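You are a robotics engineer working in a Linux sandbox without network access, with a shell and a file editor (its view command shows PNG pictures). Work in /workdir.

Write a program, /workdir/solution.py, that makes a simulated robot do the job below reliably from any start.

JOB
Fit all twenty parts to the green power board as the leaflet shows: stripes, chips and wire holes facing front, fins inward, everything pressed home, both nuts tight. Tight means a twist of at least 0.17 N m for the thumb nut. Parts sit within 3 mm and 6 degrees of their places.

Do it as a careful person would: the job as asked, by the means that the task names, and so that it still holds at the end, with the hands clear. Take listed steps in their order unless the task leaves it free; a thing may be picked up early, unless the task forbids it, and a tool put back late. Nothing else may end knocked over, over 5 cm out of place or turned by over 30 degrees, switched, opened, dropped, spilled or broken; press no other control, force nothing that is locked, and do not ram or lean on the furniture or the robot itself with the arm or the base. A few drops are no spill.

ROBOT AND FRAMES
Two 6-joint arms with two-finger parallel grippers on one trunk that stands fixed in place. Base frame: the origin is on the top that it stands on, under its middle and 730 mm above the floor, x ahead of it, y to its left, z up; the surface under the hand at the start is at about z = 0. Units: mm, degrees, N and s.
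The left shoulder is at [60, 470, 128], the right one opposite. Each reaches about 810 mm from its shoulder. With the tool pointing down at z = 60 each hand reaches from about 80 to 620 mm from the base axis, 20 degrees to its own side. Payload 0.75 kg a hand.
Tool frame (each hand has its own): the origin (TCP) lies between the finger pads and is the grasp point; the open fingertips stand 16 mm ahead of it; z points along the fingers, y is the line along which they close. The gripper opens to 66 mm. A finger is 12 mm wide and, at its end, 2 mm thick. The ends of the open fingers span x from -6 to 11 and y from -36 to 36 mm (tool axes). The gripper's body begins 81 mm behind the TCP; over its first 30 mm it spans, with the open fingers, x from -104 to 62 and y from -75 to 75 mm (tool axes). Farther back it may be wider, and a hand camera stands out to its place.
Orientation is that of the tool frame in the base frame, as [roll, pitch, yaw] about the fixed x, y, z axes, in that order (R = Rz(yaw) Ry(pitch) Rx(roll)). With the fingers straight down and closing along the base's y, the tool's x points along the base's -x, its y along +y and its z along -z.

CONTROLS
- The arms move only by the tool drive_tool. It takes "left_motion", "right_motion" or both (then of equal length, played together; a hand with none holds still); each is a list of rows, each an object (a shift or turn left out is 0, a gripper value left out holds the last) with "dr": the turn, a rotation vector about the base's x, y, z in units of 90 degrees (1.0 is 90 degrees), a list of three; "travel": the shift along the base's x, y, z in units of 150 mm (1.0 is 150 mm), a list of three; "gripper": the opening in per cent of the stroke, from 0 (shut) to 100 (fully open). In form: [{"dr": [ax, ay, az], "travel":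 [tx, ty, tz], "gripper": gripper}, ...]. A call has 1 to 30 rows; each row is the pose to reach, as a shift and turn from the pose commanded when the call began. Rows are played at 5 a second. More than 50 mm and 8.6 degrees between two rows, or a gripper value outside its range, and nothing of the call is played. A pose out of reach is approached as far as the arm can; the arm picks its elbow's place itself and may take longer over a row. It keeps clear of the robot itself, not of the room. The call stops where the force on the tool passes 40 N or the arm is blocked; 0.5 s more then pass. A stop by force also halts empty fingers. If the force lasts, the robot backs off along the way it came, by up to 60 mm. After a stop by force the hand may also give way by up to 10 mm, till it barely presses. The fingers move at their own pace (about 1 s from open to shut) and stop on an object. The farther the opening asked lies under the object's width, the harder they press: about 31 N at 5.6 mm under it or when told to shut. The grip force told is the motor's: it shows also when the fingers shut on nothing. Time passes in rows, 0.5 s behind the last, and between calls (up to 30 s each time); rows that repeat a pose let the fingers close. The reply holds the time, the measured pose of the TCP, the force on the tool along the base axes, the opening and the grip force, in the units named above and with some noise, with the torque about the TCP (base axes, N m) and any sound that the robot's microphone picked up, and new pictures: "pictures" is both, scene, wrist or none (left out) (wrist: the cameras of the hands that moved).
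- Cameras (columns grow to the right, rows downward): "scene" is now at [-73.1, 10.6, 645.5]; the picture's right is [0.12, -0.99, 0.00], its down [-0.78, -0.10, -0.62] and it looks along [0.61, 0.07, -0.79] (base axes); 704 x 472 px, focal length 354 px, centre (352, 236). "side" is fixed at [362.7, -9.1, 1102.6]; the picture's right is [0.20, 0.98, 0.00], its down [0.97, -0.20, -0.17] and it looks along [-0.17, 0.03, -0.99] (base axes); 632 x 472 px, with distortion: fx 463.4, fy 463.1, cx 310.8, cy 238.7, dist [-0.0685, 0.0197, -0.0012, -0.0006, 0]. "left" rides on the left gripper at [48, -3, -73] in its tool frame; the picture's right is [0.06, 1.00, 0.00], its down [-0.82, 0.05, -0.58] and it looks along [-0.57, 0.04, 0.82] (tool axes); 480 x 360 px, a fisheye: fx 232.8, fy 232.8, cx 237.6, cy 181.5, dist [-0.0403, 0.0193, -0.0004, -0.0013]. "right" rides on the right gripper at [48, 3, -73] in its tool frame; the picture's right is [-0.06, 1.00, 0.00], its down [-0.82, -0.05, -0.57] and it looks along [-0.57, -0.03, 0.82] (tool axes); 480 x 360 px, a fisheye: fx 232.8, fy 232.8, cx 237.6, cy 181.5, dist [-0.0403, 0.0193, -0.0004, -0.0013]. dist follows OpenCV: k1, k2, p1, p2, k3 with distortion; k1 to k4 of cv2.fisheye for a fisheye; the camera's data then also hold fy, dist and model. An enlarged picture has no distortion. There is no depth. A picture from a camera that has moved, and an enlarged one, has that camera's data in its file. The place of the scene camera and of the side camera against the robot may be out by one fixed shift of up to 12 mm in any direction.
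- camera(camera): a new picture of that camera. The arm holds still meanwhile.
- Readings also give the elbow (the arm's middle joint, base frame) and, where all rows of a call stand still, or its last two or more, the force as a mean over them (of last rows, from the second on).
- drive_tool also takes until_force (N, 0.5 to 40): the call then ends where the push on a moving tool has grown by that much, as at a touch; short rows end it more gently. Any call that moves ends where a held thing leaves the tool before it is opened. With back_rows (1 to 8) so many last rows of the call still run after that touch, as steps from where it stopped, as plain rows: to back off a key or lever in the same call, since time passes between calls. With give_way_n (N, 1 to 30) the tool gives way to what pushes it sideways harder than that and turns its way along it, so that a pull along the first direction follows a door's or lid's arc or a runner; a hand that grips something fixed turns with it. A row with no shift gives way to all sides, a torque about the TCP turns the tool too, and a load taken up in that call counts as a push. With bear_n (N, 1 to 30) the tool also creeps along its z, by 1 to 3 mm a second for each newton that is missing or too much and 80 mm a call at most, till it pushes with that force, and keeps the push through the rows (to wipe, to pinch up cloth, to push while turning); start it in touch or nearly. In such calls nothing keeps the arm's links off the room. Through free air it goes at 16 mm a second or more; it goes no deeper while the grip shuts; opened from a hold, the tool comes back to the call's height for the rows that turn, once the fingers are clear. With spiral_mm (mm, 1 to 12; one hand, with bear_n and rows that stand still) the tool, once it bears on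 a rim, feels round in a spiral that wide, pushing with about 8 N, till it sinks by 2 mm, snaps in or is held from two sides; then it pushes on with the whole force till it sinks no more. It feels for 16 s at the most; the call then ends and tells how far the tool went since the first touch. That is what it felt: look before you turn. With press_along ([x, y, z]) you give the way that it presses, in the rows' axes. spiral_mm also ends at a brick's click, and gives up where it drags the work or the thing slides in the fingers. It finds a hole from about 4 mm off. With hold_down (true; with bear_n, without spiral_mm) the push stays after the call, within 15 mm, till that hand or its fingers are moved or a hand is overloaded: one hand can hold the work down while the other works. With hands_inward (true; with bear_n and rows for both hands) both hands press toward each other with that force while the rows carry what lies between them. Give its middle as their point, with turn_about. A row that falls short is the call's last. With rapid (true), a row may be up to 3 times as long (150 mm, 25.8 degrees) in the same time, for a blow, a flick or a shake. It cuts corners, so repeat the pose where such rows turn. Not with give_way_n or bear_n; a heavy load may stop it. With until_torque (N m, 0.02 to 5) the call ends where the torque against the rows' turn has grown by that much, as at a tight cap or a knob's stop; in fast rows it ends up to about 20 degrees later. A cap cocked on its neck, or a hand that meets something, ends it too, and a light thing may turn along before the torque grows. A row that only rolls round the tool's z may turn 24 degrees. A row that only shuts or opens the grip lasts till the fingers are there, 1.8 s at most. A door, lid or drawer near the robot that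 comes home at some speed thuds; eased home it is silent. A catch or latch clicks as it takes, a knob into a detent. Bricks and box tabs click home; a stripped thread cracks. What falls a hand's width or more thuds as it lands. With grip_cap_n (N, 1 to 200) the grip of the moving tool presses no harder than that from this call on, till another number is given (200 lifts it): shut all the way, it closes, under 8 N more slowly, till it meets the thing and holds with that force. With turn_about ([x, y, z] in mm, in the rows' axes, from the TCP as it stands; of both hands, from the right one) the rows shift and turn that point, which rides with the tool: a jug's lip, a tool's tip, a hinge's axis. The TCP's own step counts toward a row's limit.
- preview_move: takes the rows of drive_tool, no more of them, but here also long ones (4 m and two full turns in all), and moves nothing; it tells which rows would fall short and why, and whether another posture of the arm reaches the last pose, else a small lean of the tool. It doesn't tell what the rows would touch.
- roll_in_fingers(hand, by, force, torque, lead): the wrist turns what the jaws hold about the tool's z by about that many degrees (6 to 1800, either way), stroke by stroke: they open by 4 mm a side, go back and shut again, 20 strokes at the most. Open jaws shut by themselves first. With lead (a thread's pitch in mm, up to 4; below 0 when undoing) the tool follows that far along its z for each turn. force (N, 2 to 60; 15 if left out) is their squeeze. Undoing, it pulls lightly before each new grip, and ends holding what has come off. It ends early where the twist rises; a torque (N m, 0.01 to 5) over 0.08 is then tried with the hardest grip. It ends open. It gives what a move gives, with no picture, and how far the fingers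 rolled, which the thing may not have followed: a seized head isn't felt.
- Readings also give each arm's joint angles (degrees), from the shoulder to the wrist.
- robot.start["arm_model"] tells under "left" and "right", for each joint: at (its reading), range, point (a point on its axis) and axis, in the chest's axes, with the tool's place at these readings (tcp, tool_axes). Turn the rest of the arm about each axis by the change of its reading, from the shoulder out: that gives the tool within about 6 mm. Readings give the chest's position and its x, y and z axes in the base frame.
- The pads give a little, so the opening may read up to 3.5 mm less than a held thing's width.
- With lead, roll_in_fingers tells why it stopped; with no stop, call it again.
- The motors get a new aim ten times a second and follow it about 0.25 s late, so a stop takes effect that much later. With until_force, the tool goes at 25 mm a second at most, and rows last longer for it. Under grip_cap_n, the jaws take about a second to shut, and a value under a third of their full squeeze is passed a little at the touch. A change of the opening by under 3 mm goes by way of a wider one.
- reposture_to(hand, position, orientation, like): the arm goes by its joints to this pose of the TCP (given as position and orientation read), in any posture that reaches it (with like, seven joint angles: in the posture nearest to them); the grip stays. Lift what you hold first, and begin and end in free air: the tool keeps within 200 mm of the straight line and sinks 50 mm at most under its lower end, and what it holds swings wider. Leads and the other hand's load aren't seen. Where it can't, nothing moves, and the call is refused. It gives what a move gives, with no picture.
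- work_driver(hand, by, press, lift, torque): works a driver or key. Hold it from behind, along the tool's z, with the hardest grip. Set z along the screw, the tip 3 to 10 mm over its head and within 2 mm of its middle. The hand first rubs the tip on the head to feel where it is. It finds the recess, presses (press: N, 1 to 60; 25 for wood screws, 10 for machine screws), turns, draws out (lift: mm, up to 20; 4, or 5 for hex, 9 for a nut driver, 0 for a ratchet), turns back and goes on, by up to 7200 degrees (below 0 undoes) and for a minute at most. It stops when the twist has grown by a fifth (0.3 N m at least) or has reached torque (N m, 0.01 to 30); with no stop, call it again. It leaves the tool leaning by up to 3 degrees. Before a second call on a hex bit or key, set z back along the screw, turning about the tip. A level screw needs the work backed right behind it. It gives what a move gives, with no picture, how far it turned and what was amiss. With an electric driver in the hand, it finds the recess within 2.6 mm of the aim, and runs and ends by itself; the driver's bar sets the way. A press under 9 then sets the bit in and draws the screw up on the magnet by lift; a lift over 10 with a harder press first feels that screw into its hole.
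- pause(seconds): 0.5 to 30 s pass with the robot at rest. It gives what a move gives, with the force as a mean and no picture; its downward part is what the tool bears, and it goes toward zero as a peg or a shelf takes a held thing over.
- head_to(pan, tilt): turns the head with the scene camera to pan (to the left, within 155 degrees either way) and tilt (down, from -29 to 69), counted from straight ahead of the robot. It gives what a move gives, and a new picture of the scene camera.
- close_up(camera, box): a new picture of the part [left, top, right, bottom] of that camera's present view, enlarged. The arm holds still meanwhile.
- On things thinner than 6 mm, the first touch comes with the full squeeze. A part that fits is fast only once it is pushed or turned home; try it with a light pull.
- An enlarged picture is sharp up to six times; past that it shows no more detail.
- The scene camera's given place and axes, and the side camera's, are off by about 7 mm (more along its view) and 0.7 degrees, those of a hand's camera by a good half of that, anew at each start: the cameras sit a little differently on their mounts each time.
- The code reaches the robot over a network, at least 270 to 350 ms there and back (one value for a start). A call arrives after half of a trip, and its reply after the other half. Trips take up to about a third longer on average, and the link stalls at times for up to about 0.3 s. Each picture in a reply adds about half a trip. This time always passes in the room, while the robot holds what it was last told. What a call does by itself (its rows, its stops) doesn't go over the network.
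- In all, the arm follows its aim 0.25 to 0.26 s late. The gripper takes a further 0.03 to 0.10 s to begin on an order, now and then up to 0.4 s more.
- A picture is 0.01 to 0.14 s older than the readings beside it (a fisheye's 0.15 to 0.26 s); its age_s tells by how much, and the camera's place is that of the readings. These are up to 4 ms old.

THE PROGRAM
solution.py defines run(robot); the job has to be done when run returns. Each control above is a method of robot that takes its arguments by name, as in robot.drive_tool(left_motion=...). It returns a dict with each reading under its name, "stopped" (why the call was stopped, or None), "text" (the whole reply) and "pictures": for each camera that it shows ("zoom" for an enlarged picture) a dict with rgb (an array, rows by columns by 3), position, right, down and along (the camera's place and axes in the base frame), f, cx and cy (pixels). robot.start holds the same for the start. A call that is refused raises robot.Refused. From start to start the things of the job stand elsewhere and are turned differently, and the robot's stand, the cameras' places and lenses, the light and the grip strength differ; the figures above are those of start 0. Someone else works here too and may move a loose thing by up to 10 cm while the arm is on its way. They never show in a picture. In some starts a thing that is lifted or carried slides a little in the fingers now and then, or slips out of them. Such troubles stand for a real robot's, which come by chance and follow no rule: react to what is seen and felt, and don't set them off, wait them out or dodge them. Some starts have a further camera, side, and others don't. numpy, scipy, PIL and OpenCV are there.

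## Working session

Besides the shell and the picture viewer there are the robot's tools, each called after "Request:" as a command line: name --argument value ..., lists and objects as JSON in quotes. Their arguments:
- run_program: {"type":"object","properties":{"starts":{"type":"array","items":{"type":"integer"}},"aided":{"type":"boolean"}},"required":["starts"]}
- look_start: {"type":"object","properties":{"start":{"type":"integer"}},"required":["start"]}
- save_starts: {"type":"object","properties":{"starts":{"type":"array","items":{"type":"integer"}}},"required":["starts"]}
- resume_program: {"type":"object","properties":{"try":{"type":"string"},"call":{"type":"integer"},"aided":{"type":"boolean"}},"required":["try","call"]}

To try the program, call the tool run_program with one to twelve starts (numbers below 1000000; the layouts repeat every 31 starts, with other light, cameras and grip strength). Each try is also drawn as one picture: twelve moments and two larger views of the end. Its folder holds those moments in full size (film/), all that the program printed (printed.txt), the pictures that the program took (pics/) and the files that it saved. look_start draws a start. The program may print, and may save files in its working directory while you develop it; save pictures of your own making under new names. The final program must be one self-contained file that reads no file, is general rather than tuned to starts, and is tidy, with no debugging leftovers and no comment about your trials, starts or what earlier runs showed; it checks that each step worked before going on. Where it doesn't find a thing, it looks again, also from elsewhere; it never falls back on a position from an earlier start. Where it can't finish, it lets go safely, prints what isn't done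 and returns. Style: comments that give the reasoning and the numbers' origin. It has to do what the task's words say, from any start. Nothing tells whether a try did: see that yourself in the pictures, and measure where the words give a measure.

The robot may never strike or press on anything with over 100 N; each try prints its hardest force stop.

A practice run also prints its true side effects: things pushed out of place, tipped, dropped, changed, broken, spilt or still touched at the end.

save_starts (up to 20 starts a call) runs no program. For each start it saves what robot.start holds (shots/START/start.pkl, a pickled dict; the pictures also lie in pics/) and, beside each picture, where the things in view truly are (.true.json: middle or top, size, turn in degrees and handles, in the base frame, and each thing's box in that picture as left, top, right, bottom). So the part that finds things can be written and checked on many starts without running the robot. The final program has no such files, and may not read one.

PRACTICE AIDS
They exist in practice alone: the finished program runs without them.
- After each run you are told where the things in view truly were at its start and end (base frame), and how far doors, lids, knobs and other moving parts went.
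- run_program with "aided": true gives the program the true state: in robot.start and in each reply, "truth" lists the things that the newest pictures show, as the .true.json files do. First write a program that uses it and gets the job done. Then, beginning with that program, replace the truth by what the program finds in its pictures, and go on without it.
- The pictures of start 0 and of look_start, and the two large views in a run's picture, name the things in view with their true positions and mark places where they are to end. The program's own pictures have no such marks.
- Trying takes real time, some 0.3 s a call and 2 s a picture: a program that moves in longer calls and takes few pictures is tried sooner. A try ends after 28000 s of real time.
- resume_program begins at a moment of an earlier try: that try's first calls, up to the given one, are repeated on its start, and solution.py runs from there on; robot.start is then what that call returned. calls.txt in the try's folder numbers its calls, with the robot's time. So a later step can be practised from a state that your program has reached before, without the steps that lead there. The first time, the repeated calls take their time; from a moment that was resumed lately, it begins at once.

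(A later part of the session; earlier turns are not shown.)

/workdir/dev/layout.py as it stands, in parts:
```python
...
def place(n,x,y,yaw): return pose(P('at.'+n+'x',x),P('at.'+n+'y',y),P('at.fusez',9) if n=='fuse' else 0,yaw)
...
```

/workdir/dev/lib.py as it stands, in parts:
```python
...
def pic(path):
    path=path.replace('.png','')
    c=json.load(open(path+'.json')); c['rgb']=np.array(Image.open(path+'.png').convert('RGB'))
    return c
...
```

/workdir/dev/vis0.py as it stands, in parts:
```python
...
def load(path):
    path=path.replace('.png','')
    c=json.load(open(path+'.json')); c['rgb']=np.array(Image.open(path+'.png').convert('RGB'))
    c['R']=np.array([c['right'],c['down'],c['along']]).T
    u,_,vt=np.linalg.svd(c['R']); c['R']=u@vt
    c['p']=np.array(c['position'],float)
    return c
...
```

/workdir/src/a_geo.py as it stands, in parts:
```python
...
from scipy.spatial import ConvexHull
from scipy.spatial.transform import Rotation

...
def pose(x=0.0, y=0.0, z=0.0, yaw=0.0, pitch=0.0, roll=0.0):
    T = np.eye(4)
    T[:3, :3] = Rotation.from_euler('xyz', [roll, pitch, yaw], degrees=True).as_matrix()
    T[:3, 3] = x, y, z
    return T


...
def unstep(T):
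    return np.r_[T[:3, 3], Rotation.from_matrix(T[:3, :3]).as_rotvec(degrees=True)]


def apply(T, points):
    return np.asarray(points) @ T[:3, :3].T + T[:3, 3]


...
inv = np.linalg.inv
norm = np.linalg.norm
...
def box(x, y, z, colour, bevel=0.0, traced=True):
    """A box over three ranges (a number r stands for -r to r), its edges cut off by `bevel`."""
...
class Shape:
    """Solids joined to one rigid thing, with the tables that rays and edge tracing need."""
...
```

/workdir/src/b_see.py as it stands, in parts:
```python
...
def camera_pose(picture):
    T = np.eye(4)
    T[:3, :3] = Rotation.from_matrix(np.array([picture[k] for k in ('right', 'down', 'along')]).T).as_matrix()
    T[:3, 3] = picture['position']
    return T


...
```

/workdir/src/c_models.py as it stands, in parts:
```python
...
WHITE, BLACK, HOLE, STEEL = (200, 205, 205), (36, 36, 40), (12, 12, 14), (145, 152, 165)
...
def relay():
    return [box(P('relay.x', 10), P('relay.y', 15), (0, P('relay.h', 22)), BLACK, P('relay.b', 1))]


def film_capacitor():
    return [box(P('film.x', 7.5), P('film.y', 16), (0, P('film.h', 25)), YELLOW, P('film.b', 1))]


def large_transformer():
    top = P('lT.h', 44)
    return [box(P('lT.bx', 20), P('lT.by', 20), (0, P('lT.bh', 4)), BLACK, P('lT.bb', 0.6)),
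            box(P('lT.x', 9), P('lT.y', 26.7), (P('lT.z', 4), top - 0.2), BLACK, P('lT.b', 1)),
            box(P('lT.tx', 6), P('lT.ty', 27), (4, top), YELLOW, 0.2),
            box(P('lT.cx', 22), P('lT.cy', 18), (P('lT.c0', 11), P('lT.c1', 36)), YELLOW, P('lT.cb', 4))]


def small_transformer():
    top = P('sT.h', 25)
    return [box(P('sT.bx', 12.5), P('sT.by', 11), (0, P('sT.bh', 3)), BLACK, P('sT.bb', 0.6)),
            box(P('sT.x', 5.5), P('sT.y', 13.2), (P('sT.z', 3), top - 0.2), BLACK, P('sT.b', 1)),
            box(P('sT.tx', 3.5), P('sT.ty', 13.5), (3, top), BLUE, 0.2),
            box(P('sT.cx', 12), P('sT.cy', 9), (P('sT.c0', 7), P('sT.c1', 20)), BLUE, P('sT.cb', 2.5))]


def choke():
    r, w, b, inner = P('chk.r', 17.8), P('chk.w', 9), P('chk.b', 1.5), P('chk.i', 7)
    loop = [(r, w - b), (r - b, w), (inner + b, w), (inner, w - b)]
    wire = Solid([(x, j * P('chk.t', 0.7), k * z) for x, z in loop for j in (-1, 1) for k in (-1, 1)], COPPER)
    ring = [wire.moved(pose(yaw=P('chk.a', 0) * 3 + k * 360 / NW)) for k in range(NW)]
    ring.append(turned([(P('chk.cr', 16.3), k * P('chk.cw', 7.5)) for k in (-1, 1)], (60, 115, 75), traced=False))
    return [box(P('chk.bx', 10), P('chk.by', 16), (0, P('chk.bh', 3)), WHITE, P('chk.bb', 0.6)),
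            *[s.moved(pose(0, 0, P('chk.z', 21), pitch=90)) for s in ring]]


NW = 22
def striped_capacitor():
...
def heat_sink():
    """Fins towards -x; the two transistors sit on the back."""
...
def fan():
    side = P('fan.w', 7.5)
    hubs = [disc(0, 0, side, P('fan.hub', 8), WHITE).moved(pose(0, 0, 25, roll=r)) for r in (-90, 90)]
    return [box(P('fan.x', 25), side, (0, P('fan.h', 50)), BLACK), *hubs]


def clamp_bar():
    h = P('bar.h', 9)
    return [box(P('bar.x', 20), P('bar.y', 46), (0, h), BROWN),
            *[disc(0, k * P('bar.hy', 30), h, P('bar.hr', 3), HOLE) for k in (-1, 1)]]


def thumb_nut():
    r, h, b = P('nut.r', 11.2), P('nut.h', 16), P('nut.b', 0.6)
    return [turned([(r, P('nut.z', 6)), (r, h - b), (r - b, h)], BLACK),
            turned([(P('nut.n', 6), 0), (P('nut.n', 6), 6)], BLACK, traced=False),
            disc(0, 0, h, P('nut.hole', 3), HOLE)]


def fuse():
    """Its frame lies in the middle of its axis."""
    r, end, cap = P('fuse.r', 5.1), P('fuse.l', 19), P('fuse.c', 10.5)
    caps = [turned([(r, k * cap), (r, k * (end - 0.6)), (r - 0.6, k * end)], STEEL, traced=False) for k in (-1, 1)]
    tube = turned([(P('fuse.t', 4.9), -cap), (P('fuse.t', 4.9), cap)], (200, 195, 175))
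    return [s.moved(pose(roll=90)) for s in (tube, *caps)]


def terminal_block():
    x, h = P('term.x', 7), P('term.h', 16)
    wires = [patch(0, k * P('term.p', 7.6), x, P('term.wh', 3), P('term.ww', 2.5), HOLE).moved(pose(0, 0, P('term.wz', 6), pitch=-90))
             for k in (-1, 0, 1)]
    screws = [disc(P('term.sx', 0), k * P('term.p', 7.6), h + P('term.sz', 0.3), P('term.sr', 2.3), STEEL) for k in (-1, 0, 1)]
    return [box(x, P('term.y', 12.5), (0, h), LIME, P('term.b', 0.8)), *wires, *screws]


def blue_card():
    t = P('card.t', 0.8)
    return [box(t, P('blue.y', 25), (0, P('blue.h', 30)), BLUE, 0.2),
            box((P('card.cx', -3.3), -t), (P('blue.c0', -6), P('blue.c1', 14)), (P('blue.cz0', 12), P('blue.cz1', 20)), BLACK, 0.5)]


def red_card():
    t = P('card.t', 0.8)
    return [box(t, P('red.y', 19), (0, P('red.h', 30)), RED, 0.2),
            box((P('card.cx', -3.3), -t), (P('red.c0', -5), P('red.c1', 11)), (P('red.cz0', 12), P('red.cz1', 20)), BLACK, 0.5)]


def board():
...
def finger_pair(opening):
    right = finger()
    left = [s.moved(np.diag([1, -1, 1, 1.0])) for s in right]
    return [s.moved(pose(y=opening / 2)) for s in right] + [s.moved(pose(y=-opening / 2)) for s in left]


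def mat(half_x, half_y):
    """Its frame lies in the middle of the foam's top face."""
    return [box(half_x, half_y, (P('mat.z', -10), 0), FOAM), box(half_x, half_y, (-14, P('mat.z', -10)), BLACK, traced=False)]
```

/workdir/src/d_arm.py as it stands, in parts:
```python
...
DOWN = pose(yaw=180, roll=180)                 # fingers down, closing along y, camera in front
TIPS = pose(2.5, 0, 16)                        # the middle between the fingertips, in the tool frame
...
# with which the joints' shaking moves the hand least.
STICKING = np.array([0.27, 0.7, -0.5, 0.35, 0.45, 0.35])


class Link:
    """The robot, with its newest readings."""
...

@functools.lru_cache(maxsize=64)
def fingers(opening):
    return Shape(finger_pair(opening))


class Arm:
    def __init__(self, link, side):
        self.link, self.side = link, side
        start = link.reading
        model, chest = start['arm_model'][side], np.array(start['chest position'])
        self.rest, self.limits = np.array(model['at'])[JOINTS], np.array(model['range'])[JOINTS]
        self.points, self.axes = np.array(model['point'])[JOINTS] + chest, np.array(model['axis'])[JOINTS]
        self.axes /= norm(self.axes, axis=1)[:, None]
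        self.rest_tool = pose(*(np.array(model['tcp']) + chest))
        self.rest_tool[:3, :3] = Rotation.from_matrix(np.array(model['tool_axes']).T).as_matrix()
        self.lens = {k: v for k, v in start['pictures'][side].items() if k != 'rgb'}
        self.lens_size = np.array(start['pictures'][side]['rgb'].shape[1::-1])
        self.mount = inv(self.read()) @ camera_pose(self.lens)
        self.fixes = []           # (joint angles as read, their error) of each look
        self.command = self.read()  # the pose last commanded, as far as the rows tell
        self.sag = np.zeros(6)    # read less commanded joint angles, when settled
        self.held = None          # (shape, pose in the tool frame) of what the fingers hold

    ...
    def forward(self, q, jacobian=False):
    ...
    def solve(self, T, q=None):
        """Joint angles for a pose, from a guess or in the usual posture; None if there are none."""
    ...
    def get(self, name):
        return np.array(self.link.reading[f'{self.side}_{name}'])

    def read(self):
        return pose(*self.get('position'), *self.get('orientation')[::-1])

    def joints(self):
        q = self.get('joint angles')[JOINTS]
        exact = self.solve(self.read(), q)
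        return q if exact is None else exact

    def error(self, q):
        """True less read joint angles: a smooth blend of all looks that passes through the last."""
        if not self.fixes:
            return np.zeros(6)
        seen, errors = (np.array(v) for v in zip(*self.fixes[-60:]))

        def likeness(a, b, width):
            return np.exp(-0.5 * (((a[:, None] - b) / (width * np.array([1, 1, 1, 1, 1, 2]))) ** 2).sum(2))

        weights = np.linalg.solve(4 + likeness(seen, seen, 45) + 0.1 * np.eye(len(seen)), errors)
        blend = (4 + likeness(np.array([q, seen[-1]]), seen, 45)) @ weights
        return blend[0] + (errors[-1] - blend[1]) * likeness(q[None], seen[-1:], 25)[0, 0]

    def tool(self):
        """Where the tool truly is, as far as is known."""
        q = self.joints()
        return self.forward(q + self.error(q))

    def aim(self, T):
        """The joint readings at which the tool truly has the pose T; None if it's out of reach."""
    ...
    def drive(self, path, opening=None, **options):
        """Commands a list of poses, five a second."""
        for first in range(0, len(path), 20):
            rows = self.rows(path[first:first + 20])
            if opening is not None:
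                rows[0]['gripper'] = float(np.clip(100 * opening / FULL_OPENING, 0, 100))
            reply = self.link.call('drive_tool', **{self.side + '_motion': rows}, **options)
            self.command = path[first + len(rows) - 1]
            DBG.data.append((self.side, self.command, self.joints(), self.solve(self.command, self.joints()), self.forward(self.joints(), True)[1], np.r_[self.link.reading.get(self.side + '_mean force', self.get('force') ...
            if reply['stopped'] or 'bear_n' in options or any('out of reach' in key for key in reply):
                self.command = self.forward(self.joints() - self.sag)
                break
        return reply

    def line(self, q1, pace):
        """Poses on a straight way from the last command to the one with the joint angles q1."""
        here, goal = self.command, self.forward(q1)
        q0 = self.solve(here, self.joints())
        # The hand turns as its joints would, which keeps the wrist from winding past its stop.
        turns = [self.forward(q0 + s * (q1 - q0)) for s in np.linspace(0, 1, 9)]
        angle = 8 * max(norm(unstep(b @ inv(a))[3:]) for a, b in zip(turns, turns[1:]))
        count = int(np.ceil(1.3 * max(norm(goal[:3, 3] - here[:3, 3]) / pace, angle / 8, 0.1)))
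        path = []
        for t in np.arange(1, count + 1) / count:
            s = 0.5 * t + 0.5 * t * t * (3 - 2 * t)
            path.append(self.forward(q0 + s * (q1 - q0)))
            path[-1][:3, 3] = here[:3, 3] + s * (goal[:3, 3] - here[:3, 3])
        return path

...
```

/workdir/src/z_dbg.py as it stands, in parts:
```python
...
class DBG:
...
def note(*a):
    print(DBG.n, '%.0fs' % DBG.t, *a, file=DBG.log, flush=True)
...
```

View /workdir/start0/pics/000_side.png

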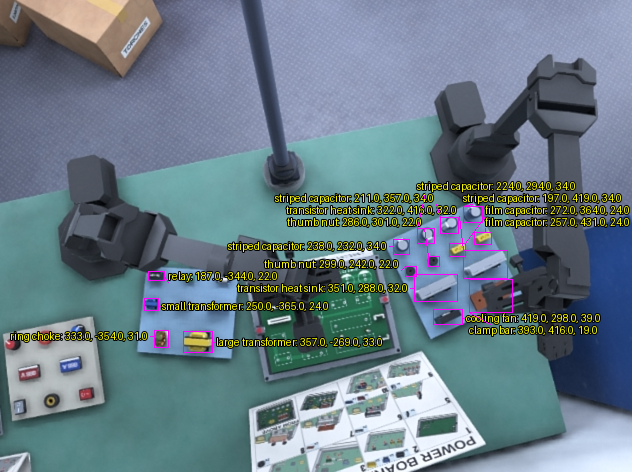

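```bash
cd /workdir/dev && cat > x_leaf.py <<'E'
from lib import *
a=pic('/workdir/shots/0/pics/000_scene'); b=pic('/workdir/shots/0/pics/000_side')
def ray(c,p):
    if 'dist' in c:
        K=np.array([[c['f'],0,c['cx']],[0,c.get('fy',c['f']),c['cy']],[0,0,1]])
        u=cv2.undistortPoints(np.array([[p]],float),K,np.array(c['dist']))[0,0]
    else: u=(np.array(p)-(c['cx'],c['cy']))/c['f']
    T=camera_pose(c); return T[:3,3],T[:3,:3]@np.r_[u,1]
def tri(p,q):
    (o,d),(o2,d2)=ray(a,p),ray(b,q); t=np.linalg.lstsq(np.c_[d,-d2],o2-o,rcond=None)[0]; return o+t[0]*d,o2+t[1]*d2
print(tri((289,211),(424,352)),tri((281,70),(489,446)))
print('board corner',tri((297,223),(400,361)),tri((283,303),(380,260)))
E
python x_leaf.py; cat reach.py | head -40; grep -h 'board \[' ../runs/*/log.txt | cut -c1-230 | awk '!s[$4]++'
```

```text
(array([491.38, 236.35,  -6.34]), array([491.39, 236.31,  -6.35])) (array([638.42, 248.15, 272.66]), array([638.31, 248.71, 272.79]))
board corner (array([499.56, 224.73, -60.31]), array([507.21, 186.1 , -65.82])) (array([253.85, 196.43, -27.15]), array([255.59, 186.65, -29.01]))
from lib import *
for _f in ('d_arm','e_kit'): exec(open(f'/workdir/src/{_f}.py').read())
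class Rb: pass
K=kit()
worst={}
for i in range(12):
    r=Rb();r.start=pickle.load(open(f'/workdir/shots/{i}/start.pkl','rb'));L=Link(r);A={s:Arm(L,s) for s in ('left','right')}
    th=json.load(open(f'/workdir/shots/{i}/pics/000_scene.true.json'))['things']
    g=lambda n:next((t for t in th if t['name']==n),None)
    M={}
    b=g('clamp bar');t=g('large transformer')
    if b: M['left']=pose(*b['centre'][:2],14,b['yaw']+90)@pose(-93,-50)
    if t: M['right']=pose(*t['centre'][:2],14,t['yaw']+90)@pose(-66,-36)
    print(i,{k:unstep(v)[[0,1,5]].round() for k,v in M.items()})
    for p in K:
        a=A[p.side]
        cases=[('place',pose(x,y,22+h)@p.place) for x,y in ((300,10),(385,75),(300,75),(385,10)) for h in (0,55)] if i==0 else []
        if p.side in M: cases+=[('pick',pose(z=h)@M[p.side]@p.rest) for h in (0,70)]
        for tag,T in cases:
            q=a.solve(T@p.grip)
            w=worst.setdefault((p.name,tag),[])
            w.append(q if q is not None else np.full(6,np.nan))
for k,w in worst.items():
    w=np.array(w);print(f'{k[0]:22s}{k[1]:6s}',int(np.isnan(w[:,0]).sum()),np.nanmin(w,0).round(),np.nanmax(w,0).round())
11 6s board [356.09  67.13  22.     0.     0.    -0.07] {'left': array([305.18, 415.94,  14.  ,   0.  ,   0.  ,   0.74]), 'right': array([ 388.63, -249.32,   14.  ,    0.  ,    0.  ,   10.88])}
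11 7s board [327.99  20.44  22.     0.     0.    -0.06] {'left': array([331.07, 353.83,  14.  ,   0.  ,   0.  ,  -5.06]), 'right': array([ 278.08, -308.63,   14.  ,    0.  ,    0.  ,  -10.3 ])}
11 6s board [356.18  67.16  22.     0.     0.    -0.07] {'left': array([305.27, 415.99,  14.  ,   0.  ,   0.  ,   0.73]), 'right': array([ 388.67, -249.29,   14.  ,    0.  ,    0.  ,   10.88])}
11 7s board [327.95  20.46  22.     0.     0.    -0.06] {'left': array([331.02, 353.84,  14.  ,   0.  ,   0.  ,  -5.07]), 'right': array([ 278.  , -308.61,   14.  ,    0.  ,    0.  ,  -10.29])}
11 7s board [365.81  73.06  22.     0.     0.     0.09] {'left': array([342.99, 430.65,  14.  ,   0.  ,   0.  ,  -0.11]), 'right': array([ 394.2 , -261.18,   14.  ,    0.  ,    0.  ,  -11.22])}
```

```bash
cd /workdir && cp -r src src_v1 && python - <<'E'
import re
s=open('src/a_geo.py').read()
s+='''

def gap(points, things):
    """The least distance of the points from `things`, rather too small than too large."""
    least = 30.0
    for shape, T in things:
        local = apply(inv(T), points)
        for k in np.nonzero(cdist(shape.centres, local).min(1) < shape.radii + least)[0]:
            planes = shape.planes[k]
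            least = min(least, (local @ planes[:, :3].T + planes[:, 3]).max(1).min())
    return least


def skin(solids, parts=7):
    """Points spread over the faces of the solids."""
    shares = np.array([(i, j, parts - i - j) for i in range(parts + 1) for j in range(parts + 1 - i)]) / parts
    points = [(shares @ s.points[ConvexHull(s.points).simplices]).reshape(-1, 3) for s in solids]
    return np.unique(np.vstack(points).round(1), axis=0)
'''
s=s.replace("from scipy.spatial.transform","from scipy.spatial.distance import cdist\nfrom scipy.spatial.transform")
open('src/a_geo.py','w').write(s)

s=open('src/c_models.py').read()
s=s.replace("k * 360 / NW)) for k in range(NW)]","k * 360 / 22)) for k in range(22)]").replace("NW = 22\n\n\n","")
s=s.replace('''def mat(half_x''','''def gripper_body():
    """What stands behind the fingers: the body as the robot's data give it, and the camera."""
    return [box((-104, 62), 75, (-111, -81), BLACK), box((32, 76), 23, (-105, -62), BLACK)]


def mat(half_x''')
open('src/c_models.py','w').write(s)

s=open('src/d_arm.py').read()
a=s.index("    def error(self, q):"); b=s.index("    def tool(self):")
s=s[:a]+'''    def error(self, q):
        return blend(self.fixes, q)

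'''+s[b:]
s=s.replace('''class Arm:
''','''@functools.lru_cache(maxsize=64)
def hand_skin(opening):
    wedges, knuckles, shanks = (finger_pair(opening)[k::3] for k in range(3))
    return np.vstack([skin(wedges, 10), skin(knuckles, 1), skin(shanks, 3), skin(gripper_body(), 6)])


def blend(samples, q):
    """A smooth blend of (joint angles, value) samples that passes through the last one."""
    if not samples:
        return np.zeros(6)
    seen, values = (np.array(v) for v in zip(*samples[-60:]))

    def likeness(a, b, width):
        return np.exp(-0.5 * (((a[:, None] - b) / (width * np.array([1, 1, 1, 1, 1, 2]))) ** 2).sum(2))

    weights = np.linalg.solve(4 + likeness(seen, seen, 45) + 0.1 * np.eye(len(seen)), values)
    here, last = (4 + likeness(np.array([q, seen[-1]]), seen, 45)) @ weights
    return here + (values[-1] - last) * likeness(q[None], seen[-1:], 25)[0, 0]


class Arm:
''')
s=s.replace('''        self.command = self.read()  # the pose last commanded, as far as the rows tell
        self.sag = np.zeros(6)    # read less commanded joint angles, when settled
''','''        self.sags = []            # (joint angles as read, how far they lay from the command) at rest
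        self.command = pose(*self.get('position') + (0, 0, 3)) @ DOWN    # as far as the rows tell
''')
s=s.replace("self.command = self.forward(self.joints() - self.sag)\n                break","self.lose_track()\n                break")
s=re.sub(r".*DBG.data.append.*\n","",s)
a=s.index("    def line(self, q1, pace):"); b=s.index("    # Looks")
s=s[:a]+'''    def lose_track(self):
        """After a stop the robot holds the pose that it has got to."""
        self.command = self.read()

    def commanded(self):
        q = self.solve(self.command, self.joints())
        return self.joints() if q is None else q

    def line(self, q1, pace):
        """Poses on a straight way from the last command to the one with the joint angles q1."""
        here, goal, q0 = self.command, self.forward(q1), self.commanded()
        # The hand turns as its joints would, which keeps the wrist from winding past its stop.
        turns = [self.forward(q0 + s * (q1 - q0)) for s in np.linspace(0, 1, 9)]
        angle = 8 * max(norm(unstep(b @ inv(a))[3:]) for a, b in zip(turns, turns[1:]))
        count = int(np.ceil(1.3 * max(norm(goal[:3, 3] - here[:3, 3]) / pace, angle / 8, 0.1)))
        path = []
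        for t in np.arange(1, count + 1) / count:
            s = 0.5 * t + 0.5 * t * t * (3 - 2 * t)
            path.append(self.forward(q0 + s * (q1 - q0)))
            path[-1][:3, 3] = here[:3, 3] + s * (goal[:3, 3] - here[:3, 3])
        return path

    def needed(self, T):
        q = self.aim(T)
        if q is None:
            raise Trouble('out of reach')
        return q

    def move(self, T, opening=None, settle=False, pace=45.0):
        """Goes to about the true pose T. To settle, a fading shake brings each joint to the middle of its play."""
        q = self.needed(T)
        q = q - blend(self.sags, q)
        path = self.line(q, pace)
        if settle:
            path += [self.forward(q + STICKING * size * (-1) ** k) for k, size in enumerate(np.linspace(3, 0.8, 8))]
        reply = self.drive(path + [self.forward(q)], opening)
        if settle and not reply['stopped']:
            self.sags.append((self.joints(), self.joints() - q))
            note('  sag', self.sags[-1][1], 'miss', unstep(inv(T @ DOWN) @ self.tool() @ DOWN))  #DBG
        return reply

    def steer(self, T, opening=None, pace=12.0):
        """Adds to the command what the joints still lack for the true pose T."""
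        return self.drive(self.line(self.commanded() + self.needed(T) - self.joints(), pace), opening)

    def yielding(self, force, point):
        """How far the joints give, in degrees, when the hand presses down on a point with a force."""
        tool, jacobian = self.forward(self.joints(), True)
        arm = apply(tool, point) - tool[:3, 3]
        sinking = -(jacobian[2] + np.radians(np.cross(jacobian[3:].T, arm)[:, 2]))
        return force * sinking / STIFFNESS

    def grip(self, opening, **options):
        return self.drive([self.command], opening, **options)

'''+s[b:]
s=s.replace('''STICKING = np.array([0.27, 0.7, -0.5, 0.35, 0.45, 0.35])
''','''STICKING = np.array([0.27, 0.7, -0.5, 0.35, 0.45, 0.35])
# The joints' springs in N mm per square degree, so that force x (mm per degree) / this is degrees.
STIFFNESS = np.array([13.0, 80.0, 70.0, 3.2, 11.0, 3.2])
''')
open('src/d_arm.py','w').write(s)
E
cat > src/e_kit.py <<'E'
# ------------------------------------------------------------------------------------------------
# The twenty parts, in the leaflet's order
# ------------------------------------------------------------------------------------------------

BOARD_HEIGHT, MAT_HEIGHT = 22.0, 14.0          # top faces of the board and of the foam, over the table


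class Trouble(Exception):
    """A step didn't work."""


class Part:
    """One part and how it is handled.

    side    the arm that handles it, which is also its mat's side
    rest    its pose on its mat, as the kit is packed
    place   its pose on the board
    widths  its width between the fingers for each turn of the hand about its z that gives a firm
            hold, the best first; at 0 the fingers close along its y
    height  how high on it the fingertips grip
    travel  how far it goes down from the first touch to its place
    push    the force that presses it home
    """

    def __init__(self, name, solids, side, rest, place, widths, height, travel=5.0, push=15.0):
        self.name, self.shape, self.side, self.rest, self.place = name, Shape(solids), side, rest, place
        self.widths, self.height, self.travel, self.push = widths, height, travel, push
        self.top = self.shape.points[:, 2].max()
        self.T, self.state = None, 'loose'

    def grip(self, turn, lean):
        """The tool's pose in the part's frame. Leaning towards its camera, the hand reaches farther."""
        return pose(z=self.height, yaw=turn) @ pose(pitch=-lean) @ DOWN @ inv(TIPS)


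def kit():
    round_cap, round_nut = dict.fromkeys((90, 60, 120, 30, 150, 0), 30), dict.fromkeys((135, 90, 0, 45), 23)
    caps = [(-95.3, 0, -11), (-31.4, 180, 31), (32.3, 90, 73), (96.1, 0, 115)]
    return [
        Part('relay', relay(), 'right', pose(-78, -81), pose(28, -109), {0: 30, 90: 20}, 8),
        Part('small transformer', small_transformer(), 'right', pose(-12, -84.5), pose(-12, -16), {0: 27, 90: 24}, 11),
        Part('right film capacitor', film_capacitor(), 'left', pose(-37, 25.5), pose(-22, 42), {0: 32, 90: 15}, 9),
        Part('left film capacitor', film_capacitor(), 'left', pose(-37, 94.6), pose(-22, 100), {0: 32, 90: 15}, 9),
        Part('terminal block', terminal_block(), 'right', pose(-78, -4), pose(-80, -118, 10), {0: 24, 90: 14}, 6, 8),
        Part('fuse', fuse(), 'right', pose(-78, 77, 12), pose(-82, -64, 9.2), {90: 9.6}, -3, 8, 20),
        Part('ring choke', choke(), 'right', pose(66, -52, yaw=-90), pose(74, -109), {90: 18}, 28),
        Part('large transformer', large_transformer(), 'right', pose(66, 36), pose(62, -36), {90: 41.5}, 23),
        Part('fan', fan(), 'left', pose(93, -71, yaw=-90), pose(50, 125), {0: 15}, 32, 17.5),
        Part('rear heat sink', heat_sink(), 'left', pose(21.2, 65.5), pose(74, 60), {90: 24}, 24),
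        Part('front heat sink', heat_sink(), 'left', pose(21.2, -65.5), pose(26, 60, yaw=180), {90: 24}, 24),
        Part('clamp bar', clamp_bar(), 'left', pose(93, 50), pose(50, 60, 42), {90: 40}, 3, 20.5, 8),
        Part('right thumb nut', thumb_nut(), 'left', pose(-37, -99), pose(50, 30, 51), round_nut, 7, 11.5),
        Part('left thumb nut', thumb_nut(), 'left', pose(-37, -39), pose(50, 90, 51), round_nut, 7, 11.5),
        *[Part(f'striped capacitor {k + 1}', striped_capacitor(), 'left', pose(-98, y, yaw=yaw), pose(-70, to), round_cap, 24)
          for k, (y, yaw, to) in enumerate(caps)],
        Part('red card', red_card(), 'right', pose(-14, -12.2, yaw=180), pose(-47, -94, 10), {90: 1.7}, 26, 8),
        Part('blue card', blue_card(), 'right', pose(-10.4, 72.2), pose(-14, -100, 10), {90: 1.7}, 26, 8),
    ]
E
cat > dev/reach.py <<'E'
from lib import *
for _f in ('d_arm','e_kit'): exec(open(f'/workdir/src/{_f}.py').read())
class Rb: pass
K=kit()
r=Rb();r.start=pickle.load(open(f'/workdir/shots/0/start.pkl','rb'));L=Link(r);A={s:Arm(L,s) for s in ('left','right')}
B=Shape(board()); mats={'left': Shape(mat(125, 122.5)), 'right': Shape(mat(100, 110))}
for i,p in enumerate(K):
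    onm=[(mats[p.side],np.eye(4))]+[(o.shape,o.rest) for o in K[i+1:] if o.side==p.side]
    onb=[(B,np.eye(4))]+[(o.shape,o.place) for o in K[:i]]
    print(p.name)
    for turn,w in p.widths.items():
        for t in (turn,turn-180):
            row=''
            for lean in (-15,0,12,22,30):
                g=p.grip(t,lean)
                a=gap(apply(p.rest@g,hand_skin(round(w+14))),onm); b=gap(apply(p.place@g,hand_skin(round(w+8))),onb)
                e=[A[p.side].solve(pose(x,y,22+20)@p.place@g) for x,y in ((385,75 if p.side=='right' else 10),)]
                row+=' | %4.1f %4.1f e%3.0f w%4.0f'%(a,b,*(e[0][[2,5]] if e[0] is not None else (np.nan,)*2))
            print('  %5d'%t,row)
E
cd dev && time python reach.py
```

```text
relay
      0  |  6.7  0.4 enan w nan |  8.0  2.0 e 45 w  51 |  6.9  0.8 e 60 w  57 |  6.0  0.1 e 69 w  65 |  5.3  0.1 e 75 w  74
   -180  |  6.7  0.4 e 64 w-120 |  8.0  2.0 e 47 w-129 |  6.9  0.8 e 21 w-130 |  6.0  0.1 enan w nan |  5.3  0.1 enan w nan
     90  |  6.7  0.3 enan w nan |  8.0  2.0 e 45 w -39 |  6.9  0.8 e 63 w -44 |  6.0  0.1 e 74 w -53 |  5.3  0.1 e 81 w -62
    -90  |  6.7  0.3 e 68 w 133 |  8.0  2.0 e 48 w 141 |  6.9  0.8 enan w nan |  6.0  0.1 enan w nan |  5.3  0.1 enan w nan
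small transformer
      0  |  9.7  9.7 enan w nan | 11.0 11.0 enan w nan |  9.9  9.9 enan w nan |  9.0  9.0 e 36 w  68 |  8.3  8.3 e 45 w  74
   -180  |  9.7  9.7 e 24 w-116 | 11.0 11.0 enan w nan |  9.9  9.9 enan w nan |  9.0  9.0 enan w nan |  8.3  5.6 enan w nan
     90  |  9.7  9.7 enan w nan | 11.0 11.0 enan w nan |  9.9  9.9 e 33 w -33 |  9.0  0.2 e 55 w -39 |  8.3  0.1 e 66 w -47
    -90  |  9.7  9.7 e 44 w 145 | 11.0 11.0 enan w nan |  9.9  9.9 enan w nan |  9.0  9.0 enan w nan |  8.3  8.3 enan w nan
right film capacitor
      0  |  7.7  7.7 e 52 w  49 |  9.0  9.0 e 67 w  54 |  7.9  7.9 e 76 w  62 |  7.0  7.0 e 83 w  72 |  0.1  6.3 e 88 w  81
   -180  |  7.7  7.7 e 79 w-115 |  9.0  9.0 e 68 w-126 |  7.9  7.9 e 57 w-130 |  7.0  3.6 e 45 w-132 |  6.3  1.0 e 33 w-130
     90  |  7.7  7.7 e 84 w 135 |  9.0  9.0 e 68 w 144 |  7.9  7.9 e 52 w 147 |  7.0  7.0 e 33 w 146 |  6.3  0.0 enan w nan
    -90  |  7.7  7.7 e 45 w -33 |  9.0  9.0 e 67 w -36 |  7.9  7.9 e 80 w -42 |  7.0  7.0 e 89 w -52 |  6.3  6.3 e 96 w -63
left film capacitor
      0  |  7.7  7.7 e 70 w  43 |  9.0  9.0 e 83 w  50 |  7.9  7.9 e 91 w  59 |  7.0  7.0 e 97 w  71 |  0.1  6.3 e102 w  82
   -180  |  7.7  7.7 e 94 w-117 |  9.0  9.0 e 84 w-130 |  7.9  7.9 e 74 w-136 |  7.0  3.2 e 66 w-138 |  6.3  0.1 e 58 w-139
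     90  |  7.7  7.7 e 96 w 128 |  9.0  9.0 e 84 w 140 |  7.9  7.9 e 72 w 144 |  7.0  7.0 e 62 w 146 |  6.3  6.3 e 53 w 146
    -90  |  7.7  7.7 e 68 w -35 |  9.0  9.0 e 82 w -40 |  7.9  7.9 e 93 w -48 |  7.0  7.0 e100 w -60 |  6.3  6.3 e106 w -72
terminal block
      0  |  4.7  4.7 e 65 w  53 |  6.0  6.0 e 75 w  60 |  4.9  4.9 e 82 w  69 |  4.0  4.0 e 87 w  79 |  3.3  3.3 e 91 w  88
   -180  |  4.7  4.7 e 85 w-108 |  6.0  6.0 e 76 w-120 |  4.9  4.9 e 68 w-126 |  4.0  4.0 e 60 w-128 |  3.3  3.3 e 54 w-129
     90  |  4.7  4.7 e 56 w -27 |  6.0  6.0 e 75 w -30 |  4.9  4.9 e 87 w -36 |  4.0  4.0 e 96 w -45 |  3.3  3.3 e103 w -57
    -90  |  4.7  4.7 e 91 w 141 |  6.0  6.0 e 76 w 150 |  4.9  4.9 e 62 w 153 |  4.0  4.0 e 47 w 153 |  3.3  3.3 e 30 w 151
fuse
     90  |  7.7  0.2 e 17 w -26 |  9.0  0.3 e 57 w -27 |  7.9  0.1 e 74 w -31 |  7.0  0.1 e 85 w -39 |  6.3  0.2 e 92 w -49
    -90  |  7.7  0.1 e 79 w 146 |  9.0  0.3 e 59 w 153 |  7.9  0.1 e 36 w 155 |  7.0  0.1 enan w nan |  6.3  0.2 enan w nan
ring choke
     90  | 26.7 21.4 enan w nan | 28.0 22.7 enan w nan | 26.9 21.7 e 44 w -46 | 26.0 21.0 e 59 w -53 | 25.3 21.0 e 68 w -61
    -90  | 26.7 21.4 e 51 w 131 | 28.0 22.7 enan w nan | 26.9 21.7 enan w nan | 26.0 21.0 enan w nan | 25.3 21.0 enan w nan
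large transformer
     90  | 21.7 21.7 enan w nan | 23.0 23.0 enan w nan | 21.9 21.9 enan w nan | 21.0 21.0 e 33 w -43 | 20.3 20.3 e 49 w -51
    -90  | 21.7 21.7 enan w nan | 23.0 23.0 enan w nan | 21.9 21.9 enan w nan | 21.0 17.0 enan w nan | 20.3 11.2 enan w nan
fan
      0  | 25.3  7.2 e 51 w  38 | 28.6  6.7 e 69 w  42 | 27.6  7.0 e 81 w  48 | 25.3  7.7 e 89 w  58 | 25.3  8.4 e 95 w  68
   -180  | 25.3  7.2 e 85 w-128 | 28.6  6.7 e 71 w-138 | 27.6  7.0 e 57 w-142 | 25.3  7.7 e 43 w-142 | 25.3  8.4 e 26 w-139
rear heat sink
     90  | 22.7 -1.3 e 63 w 127 | 24.0  8.9 e 42 w 135 | 22.9  5.6 enan w nan | 22.0 -0.3 enan w nan | 13.2 -1.4 enan w nan
    -90  | 22.7 -1.3 enan w nan | 24.0  8.9 e 40 w -45 | 22.9  5.6 e 58 w -50 | 22.0 -0.3 e 69 w -58 | 21.3 -1.4 e 76 w -67
front heat sink
     90  | 22.7 -1.3 e 32 w -39 | 24.0  8.3 e 58 w -41 | 22.9  5.6 e 72 w -47 | 22.0 -0.3 e 81 w -56 | 21.3 -1.4 e 88 w -66
    -90  | 22.7 -1.3 e 76 w 130 | 24.0  8.3 e 60 w 139 | 22.9  5.6 e 42 w 141 | 22.0 -0.3 enan w nan | 21.3 -1.4 enan w nan
clamp bar
     90  |  1.7  2.1 e 68 w 129 |  3.0  3.4 e 49 w 137 |  1.9  2.3 e 19 w 137 |  1.0  1.4 enan w nan |  0.3  0.7 enan w nan
    -90  |  1.7  2.1 enan w nan |  3.0  3.4 e 47 w -43 |  1.9  2.3 e 63 w -48 |  1.0  1.4 e 73 w -56 |  0.3  0.7 e 80 w -65
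right thumb nut
    135  |  0.1  5.7 e 64 w-175 |  7.0  7.0 e 29 w-176 |  5.9  5.9 enan w nan |  5.0  5.0 enan w nan |  4.3  4.3 enan w nan
    -45  |  5.7  5.7 enan w nan |  7.0  7.0 e 22 w   4 |  5.9  5.9 e 56 w   4 |  0.3  5.0 e 72 w   5 | -3.1  4.3 e 83 w   7
     90  |  5.7  5.7 e 57 w 133 |  7.0  7.0 e 29 w 139 |  5.9  5.9 enan w nan |  5.0  5.0 enan w nan |  4.3  4.3 enan w nan
    -90  |  5.7  5.7 enan w nan |  7.0  7.0 e 23 w -41 |  5.9  5.9 e 51 w -45 |  5.0  5.0 e 64 w -52 |  4.3  4.3 e 73 w -59
      0  |  5.7  5.7 enan w nan |  7.0  7.0 e 24 w  49 |  5.9  5.9 e 49 w  53 |  5.0  5.0 e 61 w  60 |  4.3  4.3 e 68 w  67
   -180  |  5.7  5.7 e 54 w-125 |  7.0  7.0 e 28 w-131 |  5.9  5.9 enan w nan |  5.0  5.0 enan w nan |  4.3  4.3 enan w nan
     45  |  5.7  5.7 e 31 w  90 |  7.0  7.0 e 26 w  94 |  0.1  5.9 e 21 w  95 | -0.5  5.0 enan w nan | -3.9  4.3 enan w nan
   -135  | -1.5  5.7 e 18 w -84 |  7.0  7.0 e 26 w -86 |  5.9  5.9 e 29 w -89 |  5.0  5.0 e 32 w -91 |  4.3  4.3 e 33 w -93
left thumb nut
    135  |  0.1  5.7 e 79 w 179 |  7.0  7.0 e 58 w 180 |  5.9  5.9 e 30 w 180 |  5.0  5.0 enan w nan |  4.3  4.3 enan w nan
    -45  |  5.7  5.7 enan w nan |  7.0  7.0 e 55 w  -0 |  5.9  5.9 e 74 w  -0 |  0.3  5.0 e 86 w  -1 | -5.9  4.3 e 95 w  -1
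     90  |  5.7  5.7 e 73 w 126 |  7.0  7.0 e 57 w 134 |  5.9  5.9 e 40 w 137 |  5.0  5.0 enan w nan |  4.3  4.3 enan w nan
    -90  |  5.7  5.7 e 31 w -44 |  7.0  7.0 e 56 w -45 |  5.9  5.9 e 69 w -51 |  5.0  5.0 e 78 w -59 |  4.3  4.3 e 85 w -68
      0  |  5.7  5.7 e 30 w  43 |  7.0  7.0 e 56 w  44 |  5.9  5.9 e 69 w  50 |  5.0  5.0 e 78 w  58 |  0.0  4.3 e 85 w  67
   -180  |  5.7  5.7 e 73 w-127 |  7.0  7.0 e 57 w-135 |  5.9  5.9 e 40 w-137 |  5.0  5.0 enan w nan |  4.3  4.3 enan w nan
     45  |  5.7  5.7 e 56 w  82 |  7.0  7.0 e 56 w  89 |  0.1  5.9 e 56 w  95 | -1.1  5.0 e 56 w  99 | -3.5  4.3 e 56 w 102
   -135  | -1.8  5.7 e 56 w -83 |  0.7  7.0 e 56 w -90 |  5.9  5.9 e 56 w -96 |  5.0  5.0 e 56 w-100 |  4.3  4.3 e 55 w-103
striped capacitor 1
     90  | 22.7 22.7 e 78 w 145 | 24.0 24.0 e 58 w 151 | 22.9 22.9 e 35 w 153 | 22.0 22.0 enan w nan | 21.3 21.3 enan w nan
    -90  | 22.7 22.7 e 15 w -28 | 24.0 24.0 e 56 w -28 | 22.9 22.9 e 73 w -33 | 22.0 22.0 e 84 w -40 |  0.0 21.3 e 92 w -50
     60  |  0.2 22.7 e 70 w 112 | 24.0 24.0 e 58 w 121 | 22.9 22.9 e 46 w 125 | 22.0 22.0 e 31 w 125 | 21.3 21.3 enan w nan
   -120  | 22.7 22.7 e 40 w -54 | 24.0 24.0 e 57 w -58 | 22.9 22.9 e 67 w -65 |  0.2 22.0 e 74 w -74 |  0.0  0.4 e 78 w -82
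    120  |  0.2 21.7 e 80 w-178 | 20.1 21.5 e 59 w-178 | 22.9 20.6 e 31 w-179 | 22.0 20.2 enan w nan | 21.3 11.4 enan w nan
    -60  | 22.7 20.7 enan w nan | 22.6 21.8 e 56 w   2 | 18.6 21.9 e 75 w   2 |  0.2 22.0 e 87 w   2 |  0.0 21.3 e 96 w   3
     30  |  0.2 19.8 e 58 w  83 |  0.1 20.0 e 57 w  91 |  0.0 18.9 e 57 w  97 | 20.9 18.0 e 56 w 102 | 21.3 17.3 e 55 w 105
   -150  | 21.0 18.7 e 56 w -81 |  0.1 20.0 e 57 w -88 |  0.0 19.8 e 58 w -95 |  0.1 15.6 e 58 w-100 |  0.0  3.2 e 57 w-103
    150  |  0.2 19.6 e 77 w-141 |  0.1 18.6 e 58 w-148 |  0.0 17.8 e 36 w-150 | 20.5 17.3 enan w nan | 21.0 16.9 enan w nan
    -30  | 19.5 17.8 e 20 w  31 |  0.1 18.7 e 56 w  31 |  0.0 19.5 e 72 w  36 |  0.1 19.8 e 83 w  44 |  0.0 19.8 e 91 w  54
      0  |  0.2 18.7 e 42 w  57 |  0.1 18.7 e 57 w  61 |  0.0 17.9 e 66 w  68 |  0.1 17.2 e 72 w  77 |  0.0 16.8 e 77 w  84
   -180  |  0.2 17.7 e 69 w-109 |  0.1 18.7 e 58 w-118 |  0.0 18.9 e 47 w-122 |  0.1 17.4 e 34 w-123 |  0.0  3.8 enan w nan
striped capacitor 2
     90  | 22.7 17.6 e 89 w 141 | 24.0 18.2 e 73 w 149 | 22.9 15.3 e 58 w 152 | 22.0  0.2 e 42 w 152 |  0.0  0.0 e 14 w 148
    -90  | 22.7  0.3 e 51 w -28 | 24.0 15.8 e 71 w -31 | 22.9 17.6 e 84 w -37 | 22.0 17.1 e 94 w -45 | 21.3 15.9 e101 w -56
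     60  | 22.7 15.8 e 82 w 108 | 24.0  0.1 e 73 w 119 | 22.6  0.0 e 64 w 125 |  0.2  0.1 e 56 w 127 |  0.0 -0.9 e 49 w 128
   -120  |  0.2  0.2 e 61 w -54 | 24.0  0.1 e 72 w -61 | 22.9 13.9 e 79 w -69 | 22.0 15.3 e 84 w -79 | 21.3  0.4 e 88 w -87
    120  | 22.7 13.8 e 91 w 179 | 24.0  0.1 e 73 w 179 | 22.6  0.0 e 55 w 179 |  0.2  0.1 e 34 w 179 |  0.0 -0.9 enan w nan
    -60  |  0.2  0.2 e 47 w  -1 | 24.0  0.1 e 71 w  -1 | 22.9  0.0 e 86 w  -1 | 22.0 13.9 e 97 w  -1 | 21.3 15.2 e105 w  -2
     30  |  0.3  0.2 e 72 w  79 |  0.1  0.1 e 72 w  89 |  0.0 -2.3 e 72 w  97 |  0.1 -4.9 e 72 w 103 |  0.0 -6.9 e 71 w 108
   -150  |  0.2 -3.8 e 72 w -80 |  0.1 -1.0 e 72 w -90 |  0.0  0.0 e 72 w -98 |  0.2  0.1 e 71 w-105 | 21.3  3.8 e 70 w-109
    150  |  0.3  0.2 e 89 w-143 |  0.1  0.1 e 73 w-151 |  0.0 -2.3 e 58 w-153 |  0.1 -4.9 e 41 w-153 |  0.0 -6.9 enan w nan
    -30  |  0.2 -3.8 e 51 w  26 |  0.1 -1.0 e 71 w  29 |  0.0  0.0 e 84 w  35 |  0.2  0.1 e 94 w  43 | 21.3  0.0 e101 w  54
      0  |  0.2 -0.2 e 60 w  53 |  0.1  0.0 e 72 w  59 |  0.0 -0.2 e 79 w  67 |  0.1 -0.1 e 85 w  77 |  0.0  0.0 e 89 w  86
   -180  |  0.2 -0.2 e 82 w-109 |  0.1  0.0 e 73 w-121 |  0.0 -0.2 e 64 w-126 |  0.1 -0.1 e 56 w-128 |  0.0  0.2 e 48 w-129
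striped capacitor 3
     90  |  0.2 17.6 e 98 w 136 |  0.1 18.2 e 84 w 146 |  0.0 15.3 e 72 w 150 |  0.1  0.2 e 61 w 151 |  0.0  0.1 e 51 w 151
    -90  |  0.2  0.3 e 68 w -29 |  0.1 15.8 e 83 w -33 |  0.0 17.6 e 94 w -40 |  0.1 17.1 e102 w -51 |  0.0 15.9 e109 w -63
     60  |  0.2 16.3 e 91 w 103 |  0.1  0.1 e 84 w 116 |  0.0  0.0 e 78 w 123 | 20.8  0.1 e 72 w 127 | 21.3 -0.9 e 67 w 129
   -120  | 20.9  0.2 e 75 w -55 |  0.1  0.1 e 83 w -63 |  0.0  0.0 e 89 w -73 |  0.1 16.7 e 94 w -83 |  0.0 17.1 e 97 w -93
    120  | 19.4 13.8 e101 w 175 |  0.1  0.1 e 85 w 177 |  0.0  0.0 e 70 w 177 |  0.1  0.1 e 56 w 177 |  0.0 -0.9 e 43 w 177
    -60  |  0.2  0.2 e 64 w  -3 |  0.1  0.1 e 83 w  -3 |  0.0  0.0 e 96 w  -4 | 20.4 13.9 e106 w  -6 | 20.9 15.2 e114 w  -8
     30  |  0.2  0.2 e 82 w  75 | 24.0  0.1 e 84 w  86 | 22.9 -2.3 e 84 w  96 | 22.0 -4.9 e 85 w 104 | 21.3 -6.9 e 85 w 109
   -150  | 22.7 -3.8 e 85 w -81 | 24.0 -1.0 e 84 w -93 | 22.9  0.0 e 83 w-102 |  0.2  0.1 e 82 w-109 |  0.0  3.8 e 81 w-114
    150  | 22.7  0.2 e 99 w-145 | 22.6  0.1 e 85 w-153 | 18.6 -2.3 e 72 w-156 |  0.2 -4.9 e 60 w-157 |  0.0 -6.9 e 49 w-157
    -30  |  0.2 -3.8 e 67 w  23 | 20.1 -1.0 e 83 w  26 | 22.9  0.0 e 95 w  32 | 22.0  0.1 e104 w  41 | 21.3  0.0 e110 w  53
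      0  | 22.7 -0.2 e 73 w  49 | 24.0  0.0 e 83 w  56 | 22.9 -0.2 e 91 w  66 | 22.0 -0.1 e 96 w  77 | 21.3  0.0 e100 w  87
   -180  | 22.7 -0.2 e 93 w-110 | 24.0  0.0 e 84 w-123 | 22.9 -0.2 e 76 w-130 | 22.0 -0.1 e 69 w-133 |  0.0  0.2 e 64 w-134
striped capacitor 4
     90  | 22.7 17.8 e106 w 131 | 24.0 18.2 e 94 w 143 | 22.9 15.3 e 84 w 148 | 22.0  0.2 e 75 w 150 | 21.3  0.1 e 68 w 151
    -90  | 22.7  0.3 e 80 w -31 | 24.0 15.8 e 93 w -36 | 22.9 17.6 e103 w -45 | 22.0 17.6 e110 w -56 | 21.3 17.6 e115 w -70
     60  | 22.7 15.8 e100 w  99 | 24.0  0.1 e 94 w 113 | 22.9  0.0 e 89 w 122 | 22.0  0.1 e 84 w 127 | 21.3 -0.9 e 81 w 130
   -120  | 22.7  0.2 e 87 w -56 | 24.0  0.1 e 93 w -66 | 22.9 13.9 e 98 w -77 | 22.0 15.3 e101 w -89 | 21.3 13.7 e104 w -98
    120  | 22.7 13.8 e109 w 171 | 24.0  0.1 e 94 w 173 | 22.9  0.0 e 82 w 174 | 22.0  0.1 e 71 w 175 | 21.3 -0.9 e 61 w 175
    -60  | 22.7  0.2 e 77 w  -6 | 24.0  0.1 e 93 w  -6 | 22.9  0.0 e105 w  -8 | 22.0 13.9 e114 w -11 | 21.3 15.2 e121 w -16
     30  | 22.7  0.2 e 92 w  71 | 24.0  0.1 e 94 w  83 | 22.9 -2.3 e 95 w  94 | 22.0 -4.9 e 95 w 103 | 21.3 -6.9 e 96 w 110
   -150  | 22.7 -3.8 e 95 w -82 | 24.0 -1.0 e 94 w -96 | 22.9  0.0 e 92 w-106 | 22.0  0.1 e 91 w-114 | 21.3  7.1 e 89 w-119
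    150  | 22.7  0.2 e108 w-148 | 24.0  0.1 e 94 w-156 | 22.9 -2.3 e 83 w-160 | 22.0 -4.9 e 73 w-161 | 21.3 -6.9 e 64 w-161
    -30  | 22.7 -3.8 e 78 w  20 | 24.0 -1.0 e 93 w  23 | 22.9  0.0 e104 w  29 | 22.0  0.1 e112 w  39 | 21.3  0.0 e119 w  51
      0  | 22.7 -0.2 e 84 w  45 | 24.0  0.0 e 93 w  53 | 22.9 -0.2 e100 w  64 | 22.0 -0.1 e106 w  76 | 21.3  0.0 e109 w  87
   -180  | 22.7 -0.2 e103 w-112 | 24.0  0.0 e 94 w-126 | 22.9 -0.2 e 87 w-133 | 22.0 -0.1 e 80 w-137 | 21.3  0.2 e 75 w-139
red card
     90  | 24.7 23.5 e 25 w -31 | 26.0 22.6 e 57 w -32 | 24.9 22.0 e 73 w -37 | 24.0 21.7 e 84 w -44 | 20.5 21.4 e 91 w -54
    -90  | 24.7 22.1 e 78 w 141 | 26.0 22.8 e 59 w 148 | 24.9 23.5 e 39 w 150 | 24.0 24.0 enan w nan | 23.3  0.2 enan w nan
blue card
     90  | 24.7 17.3 enan w nan | 26.0 19.2 e 51 w -35 | 24.9 17.9 e 68 w -40 | 24.0 17.2 e 79 w -47 | 23.3 16.2 e 86 w -57
    -90  | 24.7 17.3 e 73 w 138 | 26.0 19.2 e 53 w 145 | 24.9 17.9 e 27 w 146 | 24.0 17.2 enan w nan | 23.3 15.3 enan w nan
real	0m4.160s
user	0m3.609s
sys	0m0.107s
```

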